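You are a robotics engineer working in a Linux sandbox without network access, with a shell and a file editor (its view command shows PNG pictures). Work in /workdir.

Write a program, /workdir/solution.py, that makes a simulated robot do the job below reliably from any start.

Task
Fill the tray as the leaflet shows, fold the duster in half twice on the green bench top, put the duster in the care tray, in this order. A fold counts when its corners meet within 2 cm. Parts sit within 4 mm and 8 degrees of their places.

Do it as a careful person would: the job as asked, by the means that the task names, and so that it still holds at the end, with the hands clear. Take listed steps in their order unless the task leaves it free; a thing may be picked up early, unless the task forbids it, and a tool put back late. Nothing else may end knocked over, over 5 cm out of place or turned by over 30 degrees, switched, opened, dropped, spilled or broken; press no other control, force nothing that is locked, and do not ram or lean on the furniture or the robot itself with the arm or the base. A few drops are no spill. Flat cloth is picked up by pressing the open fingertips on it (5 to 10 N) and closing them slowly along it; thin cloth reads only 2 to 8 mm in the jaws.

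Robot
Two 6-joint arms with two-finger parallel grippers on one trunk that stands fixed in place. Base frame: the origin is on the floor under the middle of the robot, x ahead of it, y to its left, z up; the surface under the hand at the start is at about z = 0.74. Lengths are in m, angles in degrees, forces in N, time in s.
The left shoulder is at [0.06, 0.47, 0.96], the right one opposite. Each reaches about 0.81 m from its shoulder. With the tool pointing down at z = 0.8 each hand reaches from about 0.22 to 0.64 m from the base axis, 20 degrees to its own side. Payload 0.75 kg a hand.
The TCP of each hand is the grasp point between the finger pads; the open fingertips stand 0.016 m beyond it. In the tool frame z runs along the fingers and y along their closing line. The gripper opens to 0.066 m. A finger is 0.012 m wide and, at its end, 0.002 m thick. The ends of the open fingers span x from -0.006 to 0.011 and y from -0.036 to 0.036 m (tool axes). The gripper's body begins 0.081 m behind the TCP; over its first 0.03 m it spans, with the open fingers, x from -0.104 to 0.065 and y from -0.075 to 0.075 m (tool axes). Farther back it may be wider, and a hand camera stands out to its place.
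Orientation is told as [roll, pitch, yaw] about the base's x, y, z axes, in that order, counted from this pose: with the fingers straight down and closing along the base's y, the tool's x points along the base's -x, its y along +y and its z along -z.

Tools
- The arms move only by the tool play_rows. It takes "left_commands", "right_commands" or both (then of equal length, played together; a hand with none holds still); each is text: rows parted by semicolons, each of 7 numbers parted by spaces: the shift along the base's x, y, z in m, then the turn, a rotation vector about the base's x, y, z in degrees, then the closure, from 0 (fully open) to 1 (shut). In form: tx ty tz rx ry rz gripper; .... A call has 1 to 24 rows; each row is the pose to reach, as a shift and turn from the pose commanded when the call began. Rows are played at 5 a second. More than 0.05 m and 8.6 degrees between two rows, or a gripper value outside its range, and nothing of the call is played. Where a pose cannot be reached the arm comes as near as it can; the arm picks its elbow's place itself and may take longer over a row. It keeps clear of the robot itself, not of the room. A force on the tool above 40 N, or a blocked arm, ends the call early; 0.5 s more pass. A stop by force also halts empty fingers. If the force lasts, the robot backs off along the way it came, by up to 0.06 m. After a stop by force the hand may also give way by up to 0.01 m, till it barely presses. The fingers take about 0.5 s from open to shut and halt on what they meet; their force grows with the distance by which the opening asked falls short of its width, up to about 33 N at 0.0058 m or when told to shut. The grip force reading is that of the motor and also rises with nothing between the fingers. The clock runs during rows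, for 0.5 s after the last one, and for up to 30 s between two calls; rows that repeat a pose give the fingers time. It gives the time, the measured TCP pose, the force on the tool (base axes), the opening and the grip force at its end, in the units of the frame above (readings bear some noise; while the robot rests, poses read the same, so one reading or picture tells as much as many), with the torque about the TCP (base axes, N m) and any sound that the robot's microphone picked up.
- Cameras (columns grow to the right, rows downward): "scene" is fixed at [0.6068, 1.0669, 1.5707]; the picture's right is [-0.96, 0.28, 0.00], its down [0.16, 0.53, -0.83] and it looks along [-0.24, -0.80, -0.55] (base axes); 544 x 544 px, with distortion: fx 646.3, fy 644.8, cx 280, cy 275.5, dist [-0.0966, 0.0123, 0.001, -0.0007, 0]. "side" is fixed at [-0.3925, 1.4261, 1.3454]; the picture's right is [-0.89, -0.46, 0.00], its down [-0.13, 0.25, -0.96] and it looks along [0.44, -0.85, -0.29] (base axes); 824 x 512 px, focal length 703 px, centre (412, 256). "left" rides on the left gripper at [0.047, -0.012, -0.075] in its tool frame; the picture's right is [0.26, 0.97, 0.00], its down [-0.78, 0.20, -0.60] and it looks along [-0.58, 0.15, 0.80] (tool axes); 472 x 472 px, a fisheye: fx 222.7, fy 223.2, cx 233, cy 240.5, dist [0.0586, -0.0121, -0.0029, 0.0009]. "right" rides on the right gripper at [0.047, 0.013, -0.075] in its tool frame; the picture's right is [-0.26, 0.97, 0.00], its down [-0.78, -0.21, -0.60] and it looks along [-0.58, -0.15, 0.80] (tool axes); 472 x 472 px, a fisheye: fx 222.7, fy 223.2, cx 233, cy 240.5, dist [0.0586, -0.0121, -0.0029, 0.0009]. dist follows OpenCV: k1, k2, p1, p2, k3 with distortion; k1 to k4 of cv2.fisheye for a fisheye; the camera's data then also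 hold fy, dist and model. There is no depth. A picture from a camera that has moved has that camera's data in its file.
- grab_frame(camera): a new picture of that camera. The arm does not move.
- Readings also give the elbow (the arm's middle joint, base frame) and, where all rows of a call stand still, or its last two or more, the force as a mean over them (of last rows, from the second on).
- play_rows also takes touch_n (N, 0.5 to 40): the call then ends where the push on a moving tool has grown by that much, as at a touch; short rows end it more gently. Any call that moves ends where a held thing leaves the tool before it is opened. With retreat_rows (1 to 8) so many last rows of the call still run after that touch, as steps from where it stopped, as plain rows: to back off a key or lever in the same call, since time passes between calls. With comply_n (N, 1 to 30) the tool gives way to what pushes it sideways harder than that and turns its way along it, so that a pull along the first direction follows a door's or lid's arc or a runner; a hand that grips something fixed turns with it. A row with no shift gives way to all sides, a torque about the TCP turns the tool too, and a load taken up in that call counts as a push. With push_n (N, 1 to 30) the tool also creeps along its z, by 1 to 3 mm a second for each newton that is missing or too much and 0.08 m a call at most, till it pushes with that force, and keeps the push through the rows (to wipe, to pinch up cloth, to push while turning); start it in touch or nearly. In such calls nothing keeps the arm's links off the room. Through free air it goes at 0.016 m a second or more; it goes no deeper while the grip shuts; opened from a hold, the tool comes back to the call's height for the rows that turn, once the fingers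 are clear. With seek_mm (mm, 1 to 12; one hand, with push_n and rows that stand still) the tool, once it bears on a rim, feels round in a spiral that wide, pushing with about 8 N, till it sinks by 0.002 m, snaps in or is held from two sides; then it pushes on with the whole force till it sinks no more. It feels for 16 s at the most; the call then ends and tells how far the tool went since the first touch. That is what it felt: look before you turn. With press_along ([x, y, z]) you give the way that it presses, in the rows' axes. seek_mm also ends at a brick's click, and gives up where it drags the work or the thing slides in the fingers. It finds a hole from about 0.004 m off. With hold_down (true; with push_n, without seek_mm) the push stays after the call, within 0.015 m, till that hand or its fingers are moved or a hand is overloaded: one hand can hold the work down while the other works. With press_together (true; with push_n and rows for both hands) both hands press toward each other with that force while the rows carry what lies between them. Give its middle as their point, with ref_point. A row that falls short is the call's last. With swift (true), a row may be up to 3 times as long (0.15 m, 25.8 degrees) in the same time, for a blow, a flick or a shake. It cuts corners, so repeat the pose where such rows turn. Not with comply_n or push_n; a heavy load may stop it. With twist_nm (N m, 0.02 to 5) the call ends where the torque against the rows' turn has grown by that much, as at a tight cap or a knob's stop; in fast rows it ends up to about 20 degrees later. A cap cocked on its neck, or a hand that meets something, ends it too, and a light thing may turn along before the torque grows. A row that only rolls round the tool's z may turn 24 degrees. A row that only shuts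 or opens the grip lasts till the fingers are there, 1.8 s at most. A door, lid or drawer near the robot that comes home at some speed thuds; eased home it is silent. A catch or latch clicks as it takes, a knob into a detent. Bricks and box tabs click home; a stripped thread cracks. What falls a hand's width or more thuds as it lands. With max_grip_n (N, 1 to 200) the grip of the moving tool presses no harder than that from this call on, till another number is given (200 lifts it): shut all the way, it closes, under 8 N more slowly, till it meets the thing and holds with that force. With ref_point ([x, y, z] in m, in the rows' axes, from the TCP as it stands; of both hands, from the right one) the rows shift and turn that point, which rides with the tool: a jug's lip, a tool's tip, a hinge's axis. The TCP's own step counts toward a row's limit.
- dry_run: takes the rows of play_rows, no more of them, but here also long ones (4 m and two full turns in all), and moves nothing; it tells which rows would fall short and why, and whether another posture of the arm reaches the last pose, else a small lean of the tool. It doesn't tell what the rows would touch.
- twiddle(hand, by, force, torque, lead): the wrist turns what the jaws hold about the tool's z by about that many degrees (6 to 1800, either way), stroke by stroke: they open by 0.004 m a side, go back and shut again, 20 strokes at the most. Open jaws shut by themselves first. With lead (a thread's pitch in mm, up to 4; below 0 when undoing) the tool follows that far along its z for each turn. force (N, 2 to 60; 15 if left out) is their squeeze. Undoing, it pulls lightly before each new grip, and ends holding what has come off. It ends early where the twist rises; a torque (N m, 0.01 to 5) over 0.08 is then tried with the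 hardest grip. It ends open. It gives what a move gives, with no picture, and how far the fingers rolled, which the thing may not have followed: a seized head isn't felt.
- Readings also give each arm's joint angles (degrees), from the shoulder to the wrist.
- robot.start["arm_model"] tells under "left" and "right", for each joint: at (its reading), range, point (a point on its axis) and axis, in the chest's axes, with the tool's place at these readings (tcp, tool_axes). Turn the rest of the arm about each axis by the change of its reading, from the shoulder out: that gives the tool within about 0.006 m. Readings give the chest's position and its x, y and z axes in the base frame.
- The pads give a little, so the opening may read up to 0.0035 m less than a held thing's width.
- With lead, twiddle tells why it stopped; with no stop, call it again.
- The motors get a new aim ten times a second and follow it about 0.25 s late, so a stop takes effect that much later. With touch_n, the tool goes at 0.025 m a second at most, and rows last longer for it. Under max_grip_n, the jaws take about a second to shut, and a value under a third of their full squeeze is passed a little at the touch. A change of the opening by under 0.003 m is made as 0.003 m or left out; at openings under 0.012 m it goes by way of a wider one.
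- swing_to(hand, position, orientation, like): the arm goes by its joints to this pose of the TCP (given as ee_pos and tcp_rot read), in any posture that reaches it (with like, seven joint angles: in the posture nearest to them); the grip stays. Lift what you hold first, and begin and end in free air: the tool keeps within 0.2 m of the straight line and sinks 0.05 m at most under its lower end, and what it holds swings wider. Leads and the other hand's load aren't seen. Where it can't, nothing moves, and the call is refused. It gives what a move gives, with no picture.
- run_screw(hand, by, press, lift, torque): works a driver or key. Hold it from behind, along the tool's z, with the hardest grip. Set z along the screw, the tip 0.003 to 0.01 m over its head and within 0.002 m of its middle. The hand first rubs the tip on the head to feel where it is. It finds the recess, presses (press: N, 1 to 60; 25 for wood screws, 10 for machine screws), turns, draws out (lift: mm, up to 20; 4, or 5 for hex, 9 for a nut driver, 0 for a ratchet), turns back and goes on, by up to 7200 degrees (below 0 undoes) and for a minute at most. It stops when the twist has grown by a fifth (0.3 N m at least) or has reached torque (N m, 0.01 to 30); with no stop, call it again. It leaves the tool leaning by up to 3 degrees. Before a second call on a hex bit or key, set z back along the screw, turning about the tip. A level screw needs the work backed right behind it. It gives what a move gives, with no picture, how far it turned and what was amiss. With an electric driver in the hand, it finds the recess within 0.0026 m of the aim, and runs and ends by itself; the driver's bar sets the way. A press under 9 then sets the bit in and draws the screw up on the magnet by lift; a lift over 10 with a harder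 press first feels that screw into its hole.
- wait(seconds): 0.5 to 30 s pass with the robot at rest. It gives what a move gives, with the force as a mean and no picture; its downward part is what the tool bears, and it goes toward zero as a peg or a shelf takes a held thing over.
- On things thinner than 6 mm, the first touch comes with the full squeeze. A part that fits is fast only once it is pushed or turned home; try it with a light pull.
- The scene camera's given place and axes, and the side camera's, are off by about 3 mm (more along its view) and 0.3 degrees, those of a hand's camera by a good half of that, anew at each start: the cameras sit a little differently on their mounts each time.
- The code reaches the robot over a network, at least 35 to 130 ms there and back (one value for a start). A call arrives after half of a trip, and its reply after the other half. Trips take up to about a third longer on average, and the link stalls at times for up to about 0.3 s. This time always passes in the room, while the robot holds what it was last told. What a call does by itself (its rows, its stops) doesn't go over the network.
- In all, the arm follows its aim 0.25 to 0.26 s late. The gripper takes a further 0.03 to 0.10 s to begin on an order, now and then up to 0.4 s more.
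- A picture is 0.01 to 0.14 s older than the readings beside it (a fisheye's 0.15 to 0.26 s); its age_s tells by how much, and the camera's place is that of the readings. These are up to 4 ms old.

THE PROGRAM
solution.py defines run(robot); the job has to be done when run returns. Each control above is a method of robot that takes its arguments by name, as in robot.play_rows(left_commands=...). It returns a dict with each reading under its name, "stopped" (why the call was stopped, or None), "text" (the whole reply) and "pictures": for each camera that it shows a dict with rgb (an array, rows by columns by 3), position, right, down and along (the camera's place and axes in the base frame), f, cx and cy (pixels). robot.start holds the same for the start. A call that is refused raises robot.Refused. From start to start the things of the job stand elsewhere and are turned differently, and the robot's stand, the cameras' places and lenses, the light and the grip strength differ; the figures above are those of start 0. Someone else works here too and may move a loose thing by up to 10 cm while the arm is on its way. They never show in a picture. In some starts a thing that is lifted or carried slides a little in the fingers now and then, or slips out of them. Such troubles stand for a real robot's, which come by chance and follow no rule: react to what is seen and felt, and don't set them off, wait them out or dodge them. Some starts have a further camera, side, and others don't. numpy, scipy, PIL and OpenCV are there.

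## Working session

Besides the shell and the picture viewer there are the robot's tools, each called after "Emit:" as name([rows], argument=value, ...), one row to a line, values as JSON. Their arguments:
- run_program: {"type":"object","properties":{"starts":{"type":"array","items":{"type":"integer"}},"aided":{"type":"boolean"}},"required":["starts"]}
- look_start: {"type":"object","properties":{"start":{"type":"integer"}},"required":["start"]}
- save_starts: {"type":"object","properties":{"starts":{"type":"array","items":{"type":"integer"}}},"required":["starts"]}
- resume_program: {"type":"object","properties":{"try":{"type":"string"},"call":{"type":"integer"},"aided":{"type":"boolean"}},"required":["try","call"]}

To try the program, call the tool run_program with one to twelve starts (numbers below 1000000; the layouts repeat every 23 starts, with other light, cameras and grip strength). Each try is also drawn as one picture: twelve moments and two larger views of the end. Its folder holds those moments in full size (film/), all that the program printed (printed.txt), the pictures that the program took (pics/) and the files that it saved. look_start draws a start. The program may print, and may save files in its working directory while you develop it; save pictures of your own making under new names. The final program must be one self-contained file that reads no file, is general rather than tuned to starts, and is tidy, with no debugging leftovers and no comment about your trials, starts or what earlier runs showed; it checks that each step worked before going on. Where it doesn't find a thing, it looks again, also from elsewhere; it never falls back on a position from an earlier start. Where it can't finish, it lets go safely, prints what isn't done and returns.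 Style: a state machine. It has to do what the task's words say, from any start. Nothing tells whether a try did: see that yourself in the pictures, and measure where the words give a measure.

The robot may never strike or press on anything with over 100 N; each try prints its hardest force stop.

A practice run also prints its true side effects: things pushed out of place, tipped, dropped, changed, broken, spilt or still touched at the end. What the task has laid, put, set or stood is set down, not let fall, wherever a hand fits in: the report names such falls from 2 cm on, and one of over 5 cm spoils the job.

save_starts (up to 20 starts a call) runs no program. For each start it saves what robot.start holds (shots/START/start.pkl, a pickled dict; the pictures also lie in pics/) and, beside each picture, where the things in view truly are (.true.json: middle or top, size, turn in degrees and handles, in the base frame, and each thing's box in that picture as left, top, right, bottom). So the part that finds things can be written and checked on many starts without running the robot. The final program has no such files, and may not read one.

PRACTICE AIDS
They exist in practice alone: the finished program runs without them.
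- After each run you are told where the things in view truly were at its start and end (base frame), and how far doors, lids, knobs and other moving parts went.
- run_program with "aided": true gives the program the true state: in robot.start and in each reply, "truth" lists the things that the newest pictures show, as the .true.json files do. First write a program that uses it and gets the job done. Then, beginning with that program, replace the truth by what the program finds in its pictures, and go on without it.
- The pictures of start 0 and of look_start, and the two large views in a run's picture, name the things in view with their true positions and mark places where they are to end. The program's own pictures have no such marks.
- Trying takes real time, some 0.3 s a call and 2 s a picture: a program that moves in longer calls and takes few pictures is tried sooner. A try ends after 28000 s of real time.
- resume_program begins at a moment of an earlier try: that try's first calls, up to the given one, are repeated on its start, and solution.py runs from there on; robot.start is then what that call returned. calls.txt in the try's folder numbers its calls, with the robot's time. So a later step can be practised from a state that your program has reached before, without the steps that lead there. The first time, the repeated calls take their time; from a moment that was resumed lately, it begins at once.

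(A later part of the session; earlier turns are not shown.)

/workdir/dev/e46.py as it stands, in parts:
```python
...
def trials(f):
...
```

View /workdir/dev/a.png

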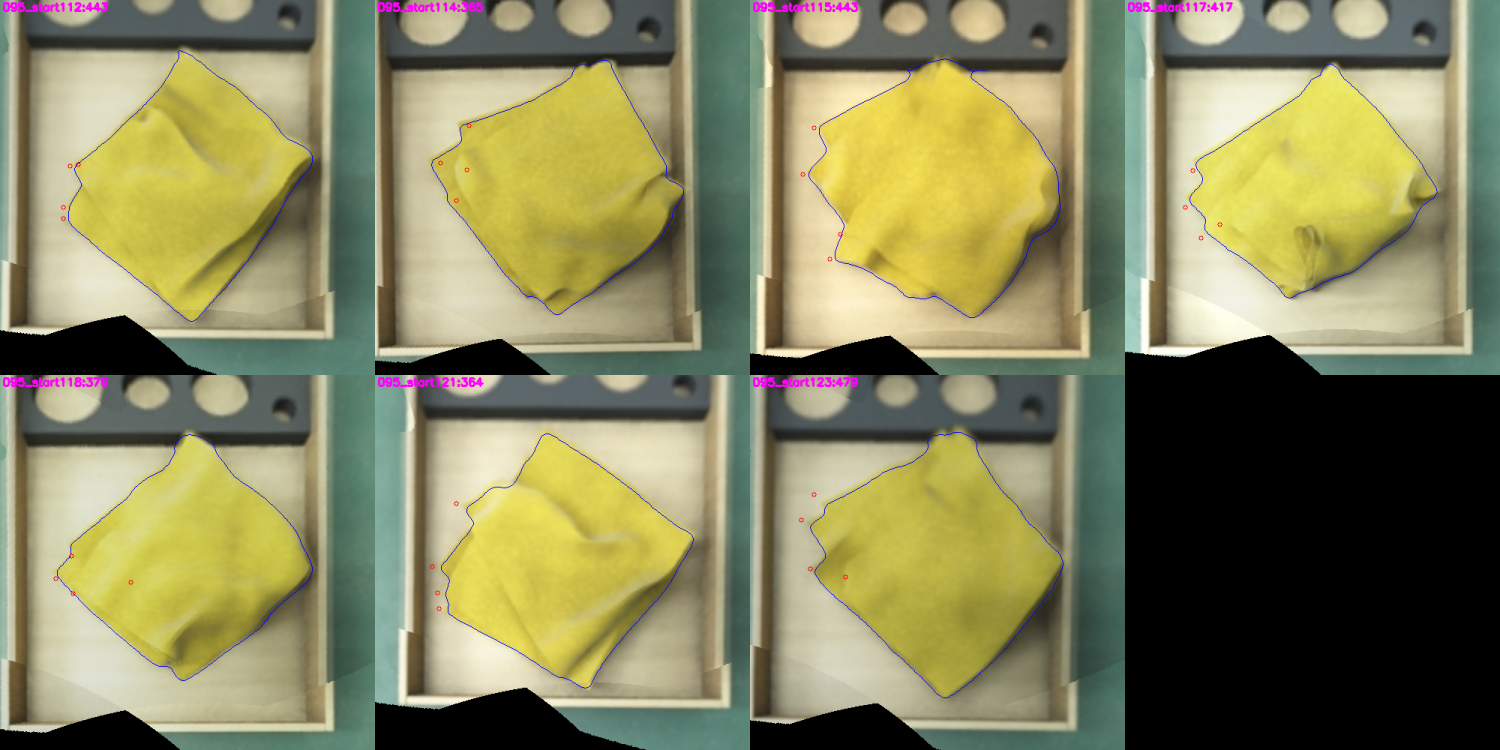

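```bash
cd /workdir; ls runs/*/trials.json | head -30; sed -n 40,70p dev/e37.py; for i in 38 39 40 41 42 43 44; do echo "--- e$i"; cat dev/e$i.py | cut -c1-260; done
```

```text
runs/085_start36/trials.json
runs/085_start37/trials.json
runs/085_start38/trials.json
runs/085_start39/trials.json
runs/085_start40/trials.json
runs/085_start41/trials.json
runs/085_start42/trials.json
runs/085_start43/trials.json
runs/085_start44/trials.json
runs/085_start45/trials.json
runs/085_start46/trials.json
runs/085_start47/trials.json
        if state is not State.FOLD: break
        if not f.folds:
            state=go(job,state,1); continue
        k=0
        while ev.REC.clock<END[0] and count<22:
            T=dict(k=k,insets=[float(rnd.choice([0.008,0.014,0.022,0.029])),float(rnd.choice([0.006,0.011,0.016,0.022,0.029]))],push=int(rnd.choice([7,12,18])),speed=float(rnd.choice([0.008,0.003])),
                   open=float(rnd.choice([0.066]*4+[0.061])),first=bool(rnd.random()<0.2),leans=[(22,36),(22,36),(40,20),(46,10)][rnd.integers(4)])
            log('TRIAL',T)
            try: trial(T)
            except (Setback,AttributeError) as e:
                log('trial setback',e); b.grip({a:FULL_OPEN for a in arms}); b.move({a:[raised(a.pose,0.13)] for a in arms}); state=State.REVIEW; break
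            count+=1; k+=1; state=State.REVIEW; f.reviews=1
            c=corners(); d=sorted(dist(c[i],c[j]) for i in range(4) for j in range(i))
            if k%6==0 or d[1]>0.03: break
    if state is State.REVIEW:
        END[0]=0; state=go(job,state,6,[State.STOW,State.PEEL,State.SPREAD])
        if f.folds==2:
            log('FORCED' if state is not State.STOW else 'ACCEPT'); state=go(job,State.STOW,4,[State.INSPECT,State.SPREAD,State.REVIEW])
    log('OVER',count)
--- e38
from rz import *
def ideal(tag,job):
    job.body.call('grab_frame',camera='scene'); c=corners()*1e3
    log('  C',tag,'1 off',(c[1]-(c[0]+c[2]-c[3])).round(),'sides',[round(dist(c[i],c[i-1])) for i in range(4)])
def blunt(f):
    o=f.outline; i=np.linalg.norm(o.corners-o.points,axis=1).argmax(); c=corners()[1]; i=np.linalg.norm(o.corners-c,axis=1).argmin()
    return o.corners[i],o.points[i]
def closeup(job):
    f=job.folding; b=job.body; c,p=blunt(f); arm=b.left if c[1]>f.outline.middle[1] else b.right; b.park(b.other(arm)); out=heading(c-f.outline.middle)
    for yaw in (arm.azimuth(p),arm.azimuth(p)+60*np.sign(arm.shoulder[1])):
        b.move({arm:[raised(arm.pose,0.1),(f.leaning(arm,p+UP*0.03+0.01*along(yaw),yaw),FULL_OPEN)]},rest=1); b.picture(arm); log('closeup')
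def wipe(job,aside=0.0,push=8,opening=0.016,back=0.07):
    f=job.folding; b=job.body; h=f.hands; c,p=blunt(f); m=f.outline.middle; out=unit(c-m); side=np.cross(UP,out)
    arm=b.left if c[1]>m[1] else b.right; other=b.other(arm); tip=m+out*((p-m)@out); s=tip-back*out+aside*side; pin=s-0.11*out
    yaw=arm.azimuth(s)+np.clip(wrap(heading(out)-arm.azimuth(s),180),-60,60)
    for lean in (10,25,40):
        hands={arm:f.leaning(arm,s,yaw,lean),other:f.leaning(other,pin,other.azimuth(pin),lean)}
        if not clash(*hands.values()): break
    b.go({a:[raised(a.pose,0.1),(shifted(x,UP*0.06),opening),shifted(x,UP*0.015)] for a,x in hands.items()},rest=1)
    b.shift({a:[(x[:3,3]-a.pos)*q for q in (0.5,1)] for a,x in hands.items()}); h.bear(hands,push,5); log('tips',fingertips(arm)*1e3,'aim',s*1e3)
    steps=np.outer(np.r_[np.linspace(0,1,12)[1:],1],out*(back+0.035))
    b.shift({arm:steps,other:0*steps},push_n=push,press_along=DOWN); log('tips',fingertips(arm)*1e3,'end',tip*1e3,arm.force,other.force)
    h.lift(hands,0.06); f.look(); ideal('wiped',job)
def flip(job):
    f=job.folding; tips=[t for t in f.outline.tips() if t.pos[0]>f.front-0.005]; f.held=[]; c=corners()
    tips=[min(tips,key=lambda t:dist(t.pos,c[i])) for i in (0,3)]
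    if f.choose_pair(tips): f.plan=f.plan[0],f.plan[1],not f.plan[2]; f.hang()
    f.look(); ideal('flipped',job)
def run(robot):
    job=start(robot,here()); f=job.folding; v=variant(); f.look(); ideal('first',job); closeup(job)
    wipe(job); closeup(job); wipe(job,0.012,14); wipe(job,-0.012,14); flip(job); closeup(job); wipe(job); wipe(job,0.01,14); closeup(job)
--- e39
from e38 import *
import e38
def free(job):
    c=corners(); return dist(c[0],c[1])>0.278 and dist(c[1],c[2])>0.278
def relook(job,tag):
    f=job.folding
    for _ in range(3):
        try: f.look(); break
        except Setback as e:
            log('setback',e,[a.joints.round() for a in job.body.arms]); f.recover(); log('unwound',[a.joints.round() for a in job.body.arms])
    ideal(tag,job)
def wipe(job,aside=0.0,push=8,opening=0.016,back=0.06,turned=0):
    f=job.folding; b=job.body; h=f.hands; c,p=blunt(f); m=f.outline.middle; out=unit(c-m); tip=m+out*((p-m)@out); out=along(heading(out)+turned); side=np.cross(UP,out)
    arm=b.left if c[1]>m[1] else b.right; other=b.other(arm); s=tip-back*out+aside*side; pin=s-0.12*out
    yaw=arm.azimuth(s)+np.clip(wrap(heading(out)-arm.azimuth(s),180),-45,45)
    for lean in (10,25,40):
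        hands={arm:f.leaning(arm,s,yaw,lean),other:f.leaning(other,pin,other.azimuth(pin),lean)}
        if not clash(*hands.values()): break
    b.go({a:[raised(a.pose,0.1),(shifted(x,UP*0.06),opening),shifted(x,UP*0.015)] for a,x in hands.items()},rest=1)
    b.shift({a:[(x[:3,3]-a.pos)*q for q in (0.5,1)] for a,x in hands.items()}); h.bear(hands,push,6); log('tips',fingertips(arm)*1e3,'aim',s*1e3,arm.joints.round())
    steps=np.outer(np.r_[np.linspace(0,1,16)[1:],1],out*(back+0.04))
    b.shift({arm:steps,other:0*steps},push_n=push,press_along=DOWN); log('tips',fingertips(arm)*1e3,'end',tip*1e3,arm.force,other.force)
    h.lift(hands,0.06); relook(job,'wiped %s'%[aside,push,opening,turned])
def spreadf(job,push=12,back=0.03):
    f=job.folding; b=job.body; h=f.hands; c,p=blunt(f); m=f.outline.middle; out=unit(c-m); tip=m+out*((p-m)@out)
    arm=b.left if c[1]>m[1] else b.right; b.park(b.other(arm)); hand=f.level(arm,tip-back*out,heading(out))
    h.press({arm:hand},0.02,push); log('closing',heading(arm.pose[:3,1]),heading(out)); h.stroke([arm],FULL_OPEN,push,{arm:0.022*out},0.004); h.lift([arm],0.06); relook(job,'opened')
def flip(job):
    f=job.folding; tips=[t for t in f.outline.tips() if t.pos[0]>f.front-0.005]; f.held=[]; c=corners()
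    for pair in ((0,3),(2,3)):
        if f.choose_pair([min(tips,key=lambda t:dist(t.pos,c[i])) for i in pair]): f.plan=f.plan[0],f.plan[1],not f.plan[2]; f.hang(); break
    relook(job,'flipped')
def run(robot):
    job=start(robot,here()); f=job.folding; relook(job,'first')
    for step in [lambda:wipe(job,0,18),lambda:flip(job),lambda:closeup(job),lambda:wipe(job,0,8),lambda:closeup(job),lambda:wipe(job,0,18,0.004),lambda:spreadf(job),lambda:wipe(job,0.005,14,turned=35),lambda:wipe(job,-0.005,14,turned=-35),lambda:closeup(job)]:
        try: step()
        except (Setback,TypeError) as e: log('failed',e); f.recover(); relook(job,'after')
        if free(job): log('FREE'); break
--- e40
from e39 import *
def wipe(job,aside=0.0,push=6,opening=0.016,back=0.06,turned=0):
    f=job.folding; b=job.body; h=f.hands; c,p=blunt(f); m=f.outline.middle; out=unit(c-m); tip=m+out*((p-m)@out); out=along(heading(out)+turned); side=np.cross(UP,out)
    arm=b.left if c[1]>m[1] else b.right; other=b.other(arm); s=tip-back*out+aside*side; pin=s-0.13*out
    yaw=arm.azimuth(s)+np.clip(wrap(heading(out)-arm.azimuth(s),180),-45,45)
    for lean in (10,25,40):
        hands={arm:f.leaning(arm,s,yaw,lean),other:f.leaning(other,pin,other.azimuth(pin),lean)}
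        if not clash(*hands.values()): break
    b.move({a:[raised(a.pose,0.1),(shifted(x,UP*0.06),opening if a is arm else 0.016),shifted(x,UP*0.015)] for a,x in hands.items()},rest=1)
    b.shift({a:[(x[:3,3]-a.pos)*q for q in (0.5,1)] for a,x in hands.items()})
    b.shift({other:[np.zeros(3)]*8},push_n=24,press_along=DOWN,hold_down=True)
    h.bear([arm],push,5); log('tips',fingertips(arm)*1e3,'aim',s*1e3,arm.joints.round())
    b.shift({arm:np.outer(np.r_[np.linspace(0,1,16)[1:],1],out*(back+0.05))},push_n=push,press_along=DOWN); log('tips',fingertips(arm)*1e3,'end',tip*1e3,arm.force,other.force)
    h.lift(hands,0.06); relook(job,'wiped %s'%[aside,push,opening,turned])
def flip(job):
    f=job.folding; tips=[t for t in f.outline.tips() if t.pos[0]>f.front-0.005]; f.held=[]
    for _ in range(5):
        if f.choose_pair(tips): f.plan=f.plan[0],f.plan[1],not f.plan[2]; log('flip'); f.hang(); break
    relook(job,'flipped')
def run(robot):
    job=start(robot,here()); f=job.folding; relook(job,'first')
    for step in [lambda:flip(job),lambda:closeup(job),lambda:wipe(job,0,6),lambda:closeup(job),lambda:wipe(job,0,12,0.004),lambda:wipe(job,0.005,10,turned=35),lambda:wipe(job,-0.005,10,turned=-35),lambda:closeup(job)]:
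        try: step()
        except (Setback,TypeError) as e: log('failed',e); f.recover(); relook(job,'after')
        if free(job): log('FREE'); break
--- e41
from e40 import *
def tug(job,opening=0.03,push=5):
    f=job.folding; b=job.body; h=f.hands; c,p=blunt(f); m=f.outline.middle; out=unit(c-m); t=at(corners()[1])+0.008*out
    arm=b.left if c[1]>m[1] else b.right; other=b.other(arm); pin=t-0.14*out
    for lean in (0,12,25,40):
        hands={arm:f.level(arm,t,heading(out),lean),other:f.leaning(other,pin,other.azimuth(pin),lean)}
        if not clash(*hands.values()): break
    b.park(other); f.take({arm:hands[arm]},opening,push); dus('tug',job,'scene')
    b.shift({arm:[UP*-0.01]}); b.move({other:[raised(other.pose,0.1),(shifted(hands[other],UP*0.06),0.016),shifted(hands[other],UP*0.0)]},rest=1)
    b.shift({other:[np.zeros(3)]*8},push_n=24,press_along=DOWN,hold_down=True)
    b.shift({arm:np.outer(np.linspace(0,1,10)[1:],out*0.09)},touch_n=14); dus('tugged',job,'scene'); log(arm.force,arm.width)
    b.grip({arm:0.04},rest=2); h.lift(hands,0.06); relook(job,'tugged')
def run(robot):
    job=start(robot,here()); f=job.folding; relook(job,'first')
    for step in [lambda:flip(job),lambda:closeup(job),lambda:wipe(job,0,6),lambda:closeup(job),lambda:tug(job),lambda:closeup(job)]:
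        try: step()
        except (Setback,TypeError) as e: log('failed',e); f.recover(); relook(job,'after')
        if free(job): log('FREE'); break
--- e42
from e40 import *
def part(job,push,turned,back=0.008,start=0.012):
    f=job.folding; b=job.body; h=f.hands; c,p=blunt(f); m=f.outline.middle; out=along(heading(c-m)+turned); t=at(corners()[1])-back*out
    arm=b.left if c[1]>m[1] else b.right; b.park(b.other(arm)); hand=f.level(arm,t,heading(out),10)
    b.go({arm:[raised(arm.pose,0.12),(shifted(hand,UP*0.09),start)]})
    h.press({arm:hand},start,push); log('closing',heading(arm.pose[:3,1]),heading(out),fingertips(arm)*1e3); dus('pressed',job,'scene')
    h.stroke([arm],FULL_OPEN,push,None,0.004); dus('parted',job,'scene'); log(arm.width,arm.force); b.picture(arm); log('closeup'); h.lift([arm],0.06); relook(job,'opened')
def run(robot):
    job=start(robot,here()); f=job.folding; relook(job,'first')
    for step in [lambda:flip(job),lambda:closeup(job),lambda:part(job,10,30),lambda:part(job,18,30,0.0),lambda:part(job,14,0,-0.004),lambda:part(job,14,-35),lambda:closeup(job)]:
        try: step()
        except (Setback,TypeError) as e: log('failed',e); f.recover(); relook(job,'after')
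        if free(job): log('FREE'); break
--- e43
from e40 import *
def wipe(job,push,turned,opening=0.004):
    f=job.folding; b=job.body; h=f.hands; c,p=blunt(f); m=f.outline.middle; out=along(heading(c-m)+turned); t=at(corners()[1]); s=t-0.045*out
    arm=b.left if c[1]>m[1] else b.right; other=b.other(arm); pin=s-0.15*along(heading(c-m)+turned/2)
    yaw=arm.azimuth(s)+np.clip(wrap(heading(out)-arm.azimuth(s),180),-30,30)
    for lean in (10,20,30,40):
        hands={arm:f.leaning(arm,s,yaw,lean//4),other:f.leaning(other,pin,other.azimuth(pin),lean)}
        if not clash(*hands.values()): break
    b.move({a:[raised(a.pose,0.1),(shifted(x,UP*0.06),opening if a is arm else 0.016),shifted(x,UP*0.015)] for a,x in hands.items()},rest=1)
    b.shift({a:[(x[:3,3]-a.pos)*q for q in (0.5,1)] for a,x in hands.items()})
    h.bear(hands,push,5)
    b.shift({other:[np.zeros(3)]*8},push_n=28,press_along=DOWN,hold_down=True)
    log('tips',fingertips(arm)*1e3,'aim',s*1e3,arm.joints.round()); dus('pressed',job,'scene')
    for _ in range(2):
        log(b.shift({arm:np.outer(np.r_[np.linspace(0,1,10)[1:],1],out*0.06)},push_n=push,press_along=DOWN),'tips',fingertips(arm)*1e3,arm.force,other.force); dus('wiping',job,'scene')
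    h.lift(hands,0.06); relook(job,'wiped %s'%[push,opening,turned])
def run(robot):
    job=start(robot,here()); f=job.folding; relook(job,'first')
    def flip2():
        f.edges=[x+0.07 for x in f.edges]; flip(job)
    for step in [flip2,lambda:wipe(job,9,25),lambda:closeup(job),lambda:wipe(job,15,0),lambda:wipe(job,12,-35,0.016),lambda:closeup(job)]:
        try: step()
        except (Setback,TypeError) as e: log('failed',e); f.recover(); relook(job,'after')
        if free(job): log('FREE'); break
--- e44
from e40 import *
def comb(job,passes):
    f=job.folding; b=job.body; h=f.hands; c,p=blunt(f); m=f.outline.middle; out=unit(c-m)
    arm=b.left if c[1]>m[1] else b.right; other=b.other(arm); pin=m-0.04*out
    f.take({other:f.level(other,pin,heading(out)+90,12)},0.04); b.shift({other:[-0.02*UP,-0.02*UP-0.01*out]})
    for push,aside,opening in passes:
        dus('before',job,'scene'); t=at(corners()[1]); out=unit((t-fingertips(other))*[1,1,0]); s=t-0.04*out+aside*np.cross(UP,out)
        hand=f.leaning(arm,s,arm.azimuth(s)+np.clip(wrap(heading(out)-arm.azimuth(s),180),-30,30))
        b.move({arm:[raised(arm.pose,0.1),(shifted(hand,UP*0.06),opening),shifted(hand,UP*0.015)]},rest=1)
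        b.shift({arm:[(hand[:3,3]-arm.pos)*q for q in (0.5,1)]}); h.bear([arm],push,5); log('tips',fingertips(arm)*1e3,'aim',s*1e3,arm.joints.round())
        for _ in range(2):
            log(b.shift({arm:np.outer(np.r_[np.linspace(0,1,10)[1:],1],out*0.065)},push_n=push,press_along=DOWN),'tips',fingertips(arm)*1e3,arm.force,other.force,other.width); dus('wiping',job,'scene')
        h.lift([arm],0.06); b.picture(arm); log('closeup'); ideal('pass',job)
    h.release([other]); relook(job,'combed')
def run(robot):
    job=start(robot,here()); f=job.folding; relook(job,'first')
    def flip2():
        f.edges=[x+0.07 for x in f.edges]; flip(job)
    P=[(8,0,0.004),(14,0.008,0.004),(14,-0.008,0.016)]
    for step in [lambda:comb(job,P),flip2,lambda:comb(job,P)]:
        try: step()
        except (Setback,TypeError) as e: log('failed',e); f.recover(); relook(job,'after')
        if free(job): log('FREE'); break
```

```bash
cd /workdir/dev; cat > t79.py <<'E'
import glob,json,numpy as np
np.set_printoptions(precision=0,suppress=True,linewidth=220)
R=[]
for d in sorted(glob.glob('/workdir/runs/085_*')):
    for l in open(d+'/trials.json'):
        T=json.loads(l); a=np.array(T['pre'])*1e3; c=np.array(T['lifted'])*1e3; F=np.array(T['frames'][0]); tip0=np.array(T['tips0'][0])*1e3; tip=np.array(T['tips2'][0])*1e3
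        u=F[:3,0]*np.sign(F[0,0]); v=np.cross([0,0,1],u)
        near=np.argsort(a@u)[:2]; far=np.argsort(a@u)[2:]
        o=np.r_[near[np.argsort(-a[near,2])],far[np.argsort(a[far,2])]]
        x0,x1=(a[o]-tip0)@u,(c[o]-tip)@u; y0,y1=(a[o]-tip0)@v,(c[o]-tip)@v
        L0,L1=np.abs(x0),np.abs(x1); draw=L0-L1
        R.append((T['insets'][0],T['used'][0],T['push'],T['speed'],T['k'],d[-2:],L0,L1,y1-y0,T['w2'][0]*1e3,T['first'],T['open']))
print(len(R))
for r in sorted(R,key=lambda r:r[:4]):
    L1=r[7]; print('in %2.0f lean %2d push %2d sp %.0f k%2d %s'%(r[0]*1e3,r[1],r[2],r[3]*1e3,r[4],r[5]),'pre',r[6],'lift',L1,'draw',r[6]-L1,'dy',r[8],'w %.1f'%r[9],'F'*r[10],'o61'*(r[11]<0.065),'spread %2.0f'%np.ptp(L1))
E
python t79.py
```

```text
82
in  8 lean 22 push  7 sp 8 k 1 43 pre [142. 143. 139. 144.] lift [113. 122. 132. 119.] draw [29. 21.  7. 25.] dy [  5.  -2. -16.  -3.] w 2.2  o61 spread 19
in  8 lean 22 push 12 sp 3 k 0 37 pre [155. 154. 135. 142.] lift [116. 117. 110. 115.] draw [39. 37. 25. 27.] dy [-3. -6. -1.  0.] w 1.9   spread  8
in  8 lean 22 push 12 sp 3 k 0 47 pre [156. 155. 140. 135.] lift [123. 123. 122. 106.] draw [33. 32. 19. 28.] dy [-6. -8. -9. -4.] w 2.0 F  spread 17
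in  8 lean 22 push 12 sp 8 k 4 38 pre [126. 135. 135. 132.] lift [105. 110. 118. 116.] draw [21. 25. 18. 16.] dy [-10.  -8.  -2.  -6.] w 2.4  o61 spread 13
in  8 lean 22 push 12 sp 8 k 1 47 pre [148. 153. 137. 122.] lift [123. 127. 117. 105.] draw [25. 27. 20. 16.] dy [-12. -12.  -4.  -9.] w 2.0  o61 spread 21
in  8 lean 22 push 18 sp 8 k 3 43 pre [148. 143. 143. 141.] lift [121. 125. 123. 119.] draw [27. 18. 20. 22.] dy [ -4. -13.  -4.  -4.] w 8.4 F o61 spread  5
in  8 lean 22 push 18 sp 8 k 5 47 pre [154. 148. 135. 115.] lift [119. 116. 107.  88.] draw [35. 32. 28. 27.] dy [ 3. -2. 10.  4.] w 1.7   spread 31
in  8 lean 24 push 18 sp 8 k 5 39 pre [157. 157. 128. 131.] lift [123. 124. 105. 108.] draw [34. 34. 23. 23.] dy [-13. -15.  -8.  -8.] w 5.5   spread 18
in  8 lean 32 push 12 sp 3 k 3 38 pre [126. 132. 133. 129.] lift [ 95. 110. 120. 110.] draw [32. 22. 13. 19.] dy [ -2.  -9. -14.  -9.] w 3.2  o61 spread 25
in  8 lean 40 push  7 sp 8 k 0 38 pre [143. 142. 149. 149.] lift [111. 112. 116. 116.] draw [32. 31. 33. 33.] dy [ 0. -0.  5.  5.] w 3.0   spread  5
in  8 lean 40 push  7 sp 8 k 5 47 pre [145. 142. 132. 122.] lift [118. 115. 110.  96.] draw [27. 27. 21. 26.] dy [-10.  -8.  -2.  -1.] w 8.7 F  spread 22
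in  8 lean 40 push 12 sp 8 k 3 47 pre [150. 143. 133. 109.] lift [137. 132. 119.  97.] draw [13. 11. 14. 13.] dy [-23. -23. -16. -16.] w 2.6   spread 40
in  8 lean 40 push 18 sp 8 k 1 46 pre [151. 154. 137. 139.] lift [110. 115. 113. 115.] draw [41. 39. 23. 25.] dy [-3. -4. -7. -9.] w 2.1   spread  5
in  8 lean 46 push  7 sp 8 k 1 38 pre [141. 141. 144. 144.] lift [109. 112. 122. 119.] draw [32. 29. 22. 26.] dy [ -4.  -5. -12. -11.] w 3.6   spread 14
in  8 lean 46 push 12 sp 3 k 4 39 pre [156. 157. 132. 129.] lift [121. 121. 116. 112.] draw [35. 37. 16. 17.] dy [  3.   3. -25. -25.] w 2.3 F  spread  9
in  8 lean 46 push 12 sp 3 k 1 42 pre [133. 138. 141. 139.] lift [ 99. 102. 122. 118.] draw [33. 35. 19. 22.] dy [ 4.  5. -2.  1.] w 1.8   spread 23
in  8 lean 46 push 12 sp 3 k 2 46 pre [147. 152. 138. 139.] lift [113. 118. 113. 114.] draw [34. 34. 24. 25.] dy [4. 1. 4. 4.] w 1.9   spread  5
in  8 lean 46 push 12 sp 8 k 2 37 pre [150. 150. 135. 127.] lift [117. 120. 115. 108.] draw [33. 31. 20. 18.] dy [ -2.  -4. -13. -12.] w 1.9  o61 spread 11
in  8 lean 46 push 12 sp 8 k 0 42 pre [136. 141. 145. 151.] lift [108. 114. 136. 133.] draw [29. 28.  9. 18.] dy [-10. -10. -25. -20.] w 8.6   spread 28
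in  8 lean 46 push 12 sp 8 k 2 47 pre [156. 151. 136. 124.] lift [122. 120. 123. 109.] draw [34. 31. 14. 16.] dy [ -5.  -6. -17. -14.] w 1.7   spread 14
in  8 lean 46 push 18 sp 3 k 3 45 pre [148. 144. 139. 141.] lift [118. 113. 120. 121.] draw [30. 31. 19. 20.] dy [-7. -6. -4. -4.] w 3.2   spread  8
in  8 lean 46 push 18 sp 8 k 0 37 pre [160. 137. 135. 128.] lift [131. 105. 117. 108.] draw [29. 32. 19. 20.] dy [  3.   0. -28. -26.] w 2.2  o61 spread 26
in  8 lean 46 push 18 sp 8 k 4 42 pre [136. 140. 145. 146.] lift [107. 110. 141. 137.] draw [29. 29.  4.  9.] dy [-17. -17. -29. -28.] w 8.1  o61 spread 35
in  8 lean 46 push 18 sp 8 k 5 42 pre [138. 141. 145. 140.] lift [106. 108. 144. 134.] draw [32. 33.  1.  6.] dy [ -4.  -3. -20. -16.] w 1.8   spread 38
in 14 lean 22 push  7 sp 3 k 0 37 pre [153. 137. 129. 123.] lift [132. 106. 111. 105.] draw [21. 31. 18. 19.] dy [-12.  -5.  -8.  -8.] w 8.6   spread 27
in 14 lean 22 push  7 sp 3 k 1 40 pre [151. 150. 144. 136.] lift [120. 119. 119. 110.] draw [31. 31. 25. 25.] dy [ -6.  -5. -14. -15.] w 3.2   spread 10
in 14 lean 22 push  7 sp 8 k 0 37 pre [154. 137. 136. 129.] lift [130. 107. 112. 106.] draw [24. 30. 23. 23.] dy [-3. -0. -6. -5.] w 7.8   spread 24
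in 14 lean 22 push 12 sp 8 k 3 39 pre [153. 153. 132. 138.] lift [119. 121. 111. 114.] draw [34. 32. 20. 24.] dy [  0.  -1. -11. -10.] w 2.7   spread 10
in 14 lean 24 push  7 sp 8 k 3 40 pre [148. 149. 145. 133.] lift [127. 121. 113.  97.] draw [21. 27. 32. 36.] dy [-11.  -5.   3.   5.] w 2.9   spread 30
in 14 lean 24 push 12 sp 8 k 2 44 pre [140. 140. 127. 140.] lift [112. 111. 105. 118.] draw [29. 29. 22. 21.] dy [-3. -4.  4.  5.] w 8.6  o61 spread 13
in 14 lean 40 push 12 sp 3 k 0 38 pre [130. 132. 136. 134.] lift [ 95.  98. 123. 113.] draw [34. 34. 13. 21.] dy [ -5.  -7. -24. -19.] w 3.2   spread 28
in 14 lean 40 push 12 sp 3 k 2 45 pre [141. 140. 143. 144.] lift [109. 103. 119. 120.] draw [32. 37. 24. 24.] dy [-7. -6. -7. -8.] w 2.1   spread 17
in 14 lean 40 push 18 sp 3 k 5 43 pre [145. 147. 137. 134.] lift [116. 119. 129. 118.] draw [29. 28.  8. 16.] dy [ -3.  -5. -15.  -9.] w 2.7  o61 spread 13
in 14 lean 42 push  7 sp 8 k 5 45 pre [137. 130. 145. 145.] lift [103.  94. 120. 121.] draw [33. 36. 24. 24.] dy [ -2.  -1. -17. -18.] w 2.3 F  spread 27
in 14 lean 42 push 18 sp 3 k 3 44 pre [145. 143. 125. 139.] lift [110. 108. 104. 116.] draw [34. 34. 21. 23.] dy [-18. -19. -10.  -9.] w 3.0 F  spread 12
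in 14 lean 44 push  7 sp 8 k 4 43 pre [136. 128. 128. 139.] lift [ 95.  83. 102. 116.] draw [41. 46. 25. 23.] dy [ 8. 10. -2.  0.] w 2.7 F  spread 33
in 14 lean 44 push 12 sp 3 k 3 44 pre [133. 132. 122. 136.] lift [ 97.  93. 101. 113.] draw [36. 39. 21. 22.] dy [  3.   1.  -9. -10.] w 4.3 F o61 spread 20
in 14 lean 44 push 18 sp 3 k 4 45 pre [141. 136. 135. 136.] lift [ 99.  91. 114. 114.] draw [42. 45. 21. 22.] dy [  2.   3. -10. -10.] w 2.3 F  spread 22
in 14 lean 46 push  7 sp 8 k 1 38 pre [131. 134. 139. 130.] lift [106. 105. 121. 109.] draw [25. 29. 19. 21.] dy [  1.  -1. -11.  -8.] w 2.8   spread 16
in 14 lean 46 push 12 sp 3 k 4 43 pre [139. 144. 143. 141.] lift [115. 115. 124. 118.] draw [25. 28. 19. 23.] dy [ -9.  -7. -12. -10.] w 2.2   spread  9
in 14 lean 46 push 12 sp 3 k 4 47 pre [148. 150. 129. 117.] lift [117. 126. 102.  92.] draw [31. 24. 27. 25.] dy [-14. -18.  -1.   1.] w 2.3 F  spread 34
in 14 lean 46 push 12 sp 3 k 2 47 pre [154. 147. 134. 118.] lift [117. 122. 117.  89.] draw [37. 25. 17. 28.] dy [  2.  -7. -12.  -7.] w 2.3  o61 spread 33
in 14 lean 46 push 12 sp 8 k 2 43 pre [148. 145. 138. 137.] lift [115. 111. 123. 119.] draw [32. 33. 15. 19.] dy [ -3.  -2. -12. -14.] w 2.4   spread 12
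in 14 lean 46 push 18 sp 3 k 2 44 pre [143. 143. 125. 137.] lift [108. 109. 102. 116.] draw [35. 34. 23. 21.] dy [-16. -17.  -1.  -1.] w 3.0   spread 14
in 14 lean 46 push 18 sp 3 k 0 47 pre [149. 145. 132. 118.] lift [107. 105. 106.  88.] draw [42. 40. 27. 30.] dy [14.  8. 10.  5.] w 2.3  o61 spread 19
in 14 lean 46 push 18 sp 8 k 1 37 pre [153. 152. 125. 132.] lift [118. 116. 106. 113.] draw [35. 36. 19. 19.] dy [ -6.  -3. -13. -13.] w 2.2 F o61 spread 13
in 14 lean 46 push 18 sp 8 k 1 43 pre [149. 146. 137. 133.] lift [120. 118. 120. 116.] draw [28. 28. 18. 17.] dy [-13. -11. -18. -18.] w 2.7  o61 spread  4
in 22 lean 22 push  7 sp 3 k 4 37 pre [147. 134. 130. 131.] lift [122. 105.  95. 100.] draw [25. 28. 34. 31.] dy [-12.  -7.  -2.  -2.] w 2.7   spread 27
in 22 lean 22 push 12 sp 8 k 0 37 pre [155. 136. 136. 130.] lift [127. 102. 112. 103.] draw [28. 34. 24. 27.] dy [ 6.  9. -5. -5.] w 2.7 F  spread 25
in 22 lean 22 push 18 sp 3 k 3 43 pre [142. 131. 127. 140.] lift [114. 107. 100. 116.] draw [28. 24. 26. 23.] dy [-11. -12.   7.   5.] w 2.7   spread 16
in 22 lean 22 push 18 sp 3 k 1 44 pre [142. 140. 133. 143.] lift [104. 105. 117. 128.] draw [38. 35. 16. 15.] dy [-2. -3. -1.  1.] w 3.0   spread 23
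in 22 lean 22 push 18 sp 8 k 2 42 pre [130. 133. 143. 144.] lift [104. 107. 119. 118.] draw [26. 26. 24. 26.] dy [ -8.  -8. -13. -14.] w 2.9   spread 15
in 22 lean 22 push 18 sp 8 k 0 44 pre [147. 144. 145. 142.] lift [ 97.  96. 132. 121.] draw [50. 48. 13. 21.] dy [25. 23. -9. -6.] w 3.0   spread 36
in 22 lean 26 push  7 sp 3 k 1 44 pre [139. 138. 127. 143.] lift [107. 106. 107. 119.] draw [32. 32. 20. 23.] dy [-10. -11. -15. -15.] w 8.3 F  spread 13
in 22 lean 26 push  7 sp 8 k 0 46 pre [146. 148. 141. 146.] lift [113. 117. 114. 116.] draw [33. 31. 27. 29.] dy [-1. -2.  1.  1.] w 2.9   spread  4
in 22 lean 26 push 12 sp 8 k 0 43 pre [148. 146. 144. 145.] lift [114. 110. 121. 117.] draw [34. 35. 23. 27.] dy [-2. -2. -2. -2.] w 3.2   spread 10
in 22 lean 26 push 18 sp 3 k 2 40 pre [153. 152. 143. 136.] lift [119. 120. 124. 113.] draw [34. 32. 19. 23.] dy [-18. -19. -16. -13.] w 2.9 F  spread 11
in 22 lean 28 push  7 sp 3 k 4 47 pre [145. 141. 136. 115.] lift [119. 114. 115.  96.] draw [26. 27. 21. 19.] dy [-10. -10.  -2.  -5.] w 8.1   spread 23
in 22 lean 40 push 18 sp 8 k 2 43 pre [144. 135. 127. 139.] lift [104.  94.  97. 115.] draw [40. 41. 29. 24.] dy [-7. -7.  5.  8.] w 2.4 F  spread 21
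in 22 lean 44 push  7 sp 3 k 4 44 pre [144. 146. 128. 140.] lift [107. 109. 105. 118.] draw [37. 37. 23. 23.] dy [ 8.  8. -6. -6.] w 3.0 F  spread 13
in 22 lean 44 push 18 sp 8 k 5 43 pre [140. 130. 121. 133.] lift [108. 100.  97. 116.] draw [32. 30. 23. 17.] dy [-18. -14.   3.   4.] w 7.8   spread 18
in 22 lean 44 push 18 sp 8 k 3 46 pre [149. 154. 133. 134.] lift [107. 103. 115. 116.] draw [42. 51. 18. 18.] dy [ -9.  -7. -16. -15.] w 2.7   spread 13
in 22 lean 46 push  7 sp 3 k 0 40 pre [152. 150. 145. 141.] lift [119. 118. 121. 110.] draw [33. 32. 24. 32.] dy [  2.   2. -21. -18.] w 3.2 F  spread 11
in 22 lean 46 push 12 sp 3 k 2 39 pre [154. 153. 134. 131.] lift [122. 121. 118. 109.] draw [32. 33. 16. 22.] dy [-5. -7.  1.  3.] w 2.7   spread 13
in 22 lean 46 push 12 sp 3 k 1 45 pre [137. 134. 137. 139.] lift [ 99. 101. 121. 122.] draw [37. 33. 16. 18.] dy [  1.  -1. -12. -12.] w 3.6   spread 22
in 29 lean 22 push  7 sp 3 k 0 39 pre [156. 155. 136. 139.] lift [123. 122. 113. 109.] draw [33. 33. 23. 30.] dy [ 1.  2. -4. -3.] w 2.7   spread 14
in 29 lean 22 push 12 sp 8 k 0 37 pre [156. 136. 138. 130.] lift [131. 106. 117. 109.] draw [25. 30. 21. 22.] dy [ 1.  1. -9. -8.] w 8.9   spread 25
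in 29 lean 24 push 12 sp 3 k 1 39 pre [154. 153. 133. 136.] lift [122. 122. 106. 108.] draw [32. 32. 27. 28.] dy [-6. -7. -0.  1.] w 2.7  o61 spread 16
in 29 lean 26 push 12 sp 3 k 3 42 pre [134. 137. 147. 149.] lift [107. 111. 118. 117.] draw [27. 26. 29. 31.] dy [-13. -12.   6.   8.] w 3.4   spread 10
in 29 lean 26 push 18 sp 3 k 5 44 pre [146. 147. 129. 141.] lift [106. 105. 107. 118.] draw [39. 41. 22. 23.] dy [ 2.  3. -6. -5.] w 6.3   spread 13
in 29 lean 26 push 18 sp 8 k 2 38 pre [129. 130. 138. 130.] lift [ 93.  96. 114. 105.] draw [35. 34. 24. 25.] dy [7. 1. 5. 3.] w 2.8   spread 20
in 29 lean 28 push 18 sp 8 k 2 38 pre [140. 142. 147. 143.] lift [ 96. 101. 118. 113.] draw [44. 41. 29. 30.] dy [ -8. -13.   1.  -0.] w 2.8 F  spread 22
in 29 lean 32 push  7 sp 8 k 0 43 pre [137. 141. 147. 137.] lift [114. 115. 124. 119.] draw [23. 25. 23. 18.] dy [-5. -3.  3. -0.] w 2.4   spread  9
in 29 lean 32 push 12 sp 3 k 3 38 pre [132. 141. 144. 138.] lift [101. 110. 118. 110.] draw [32. 31. 26. 28.] dy [-4. -7. -7. -5.] w 2.8   spread 17
in 29 lean 40 push 12 sp 3 k 0 37 pre [157. 134. 138. 129.] lift [130. 106. 114. 107.] draw [27. 28. 24. 22.] dy [-9. -6. -6. -7.] w 3.0 F o61 spread 24
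in 29 lean 40 push 12 sp 8 k 3 37 pre [148. 147. 129. 135.] lift [102. 117.  94.  97.] draw [46. 30. 36. 39.] dy [  1. -10.   1.   1.] w 2.7 F  spread 23
in 29 lean 40 push 18 sp 3 k 3 47 pre [153. 151. 133. 120.] lift [103. 109. 104.  94.] draw [50. 42. 29. 26.] dy [ 6.  2. -2. -4.] w 2.6   spread 15
in 29 lean 44 push 12 sp 3 k 5 38 pre [130. 134. 133. 133.] lift [104. 105. 106. 103.] draw [25. 29. 28. 30.] dy [-7. -5. -2. -2.] w 2.8 F  spread  3
in 29 lean 44 push 12 sp 3 k 1 47 pre [147. 144. 129. 112.] lift [119. 111. 110.  93.] draw [29. 33. 19. 19.] dy [-11.  -9.  -8.  -9.] w 7.2   spread 26
in 29 lean 46 push  7 sp 8 k 0 37 pre [157. 140. 137. 128.] lift [130. 102. 106.  92.] draw [27. 38. 32. 36.] dy [4. 6. 4. 5.] w 3.0  o61 spread 38
in 29 lean 46 push  7 sp 8 k 0 44 pre [141. 141. 129. 142.] lift [109. 109. 104. 125.] draw [32. 32. 25. 17.] dy [ 1.  1. -4. -7.] w 2.6  o61 spread 21
in 29 lean 46 push 18 sp 3 k 0 45 pre [154. 148. 145. 143.] lift [110. 107. 122. 121.] draw [44. 41. 22. 21.] dy [ 2. -1.  1. -1.] w 2.7   spread 15
```

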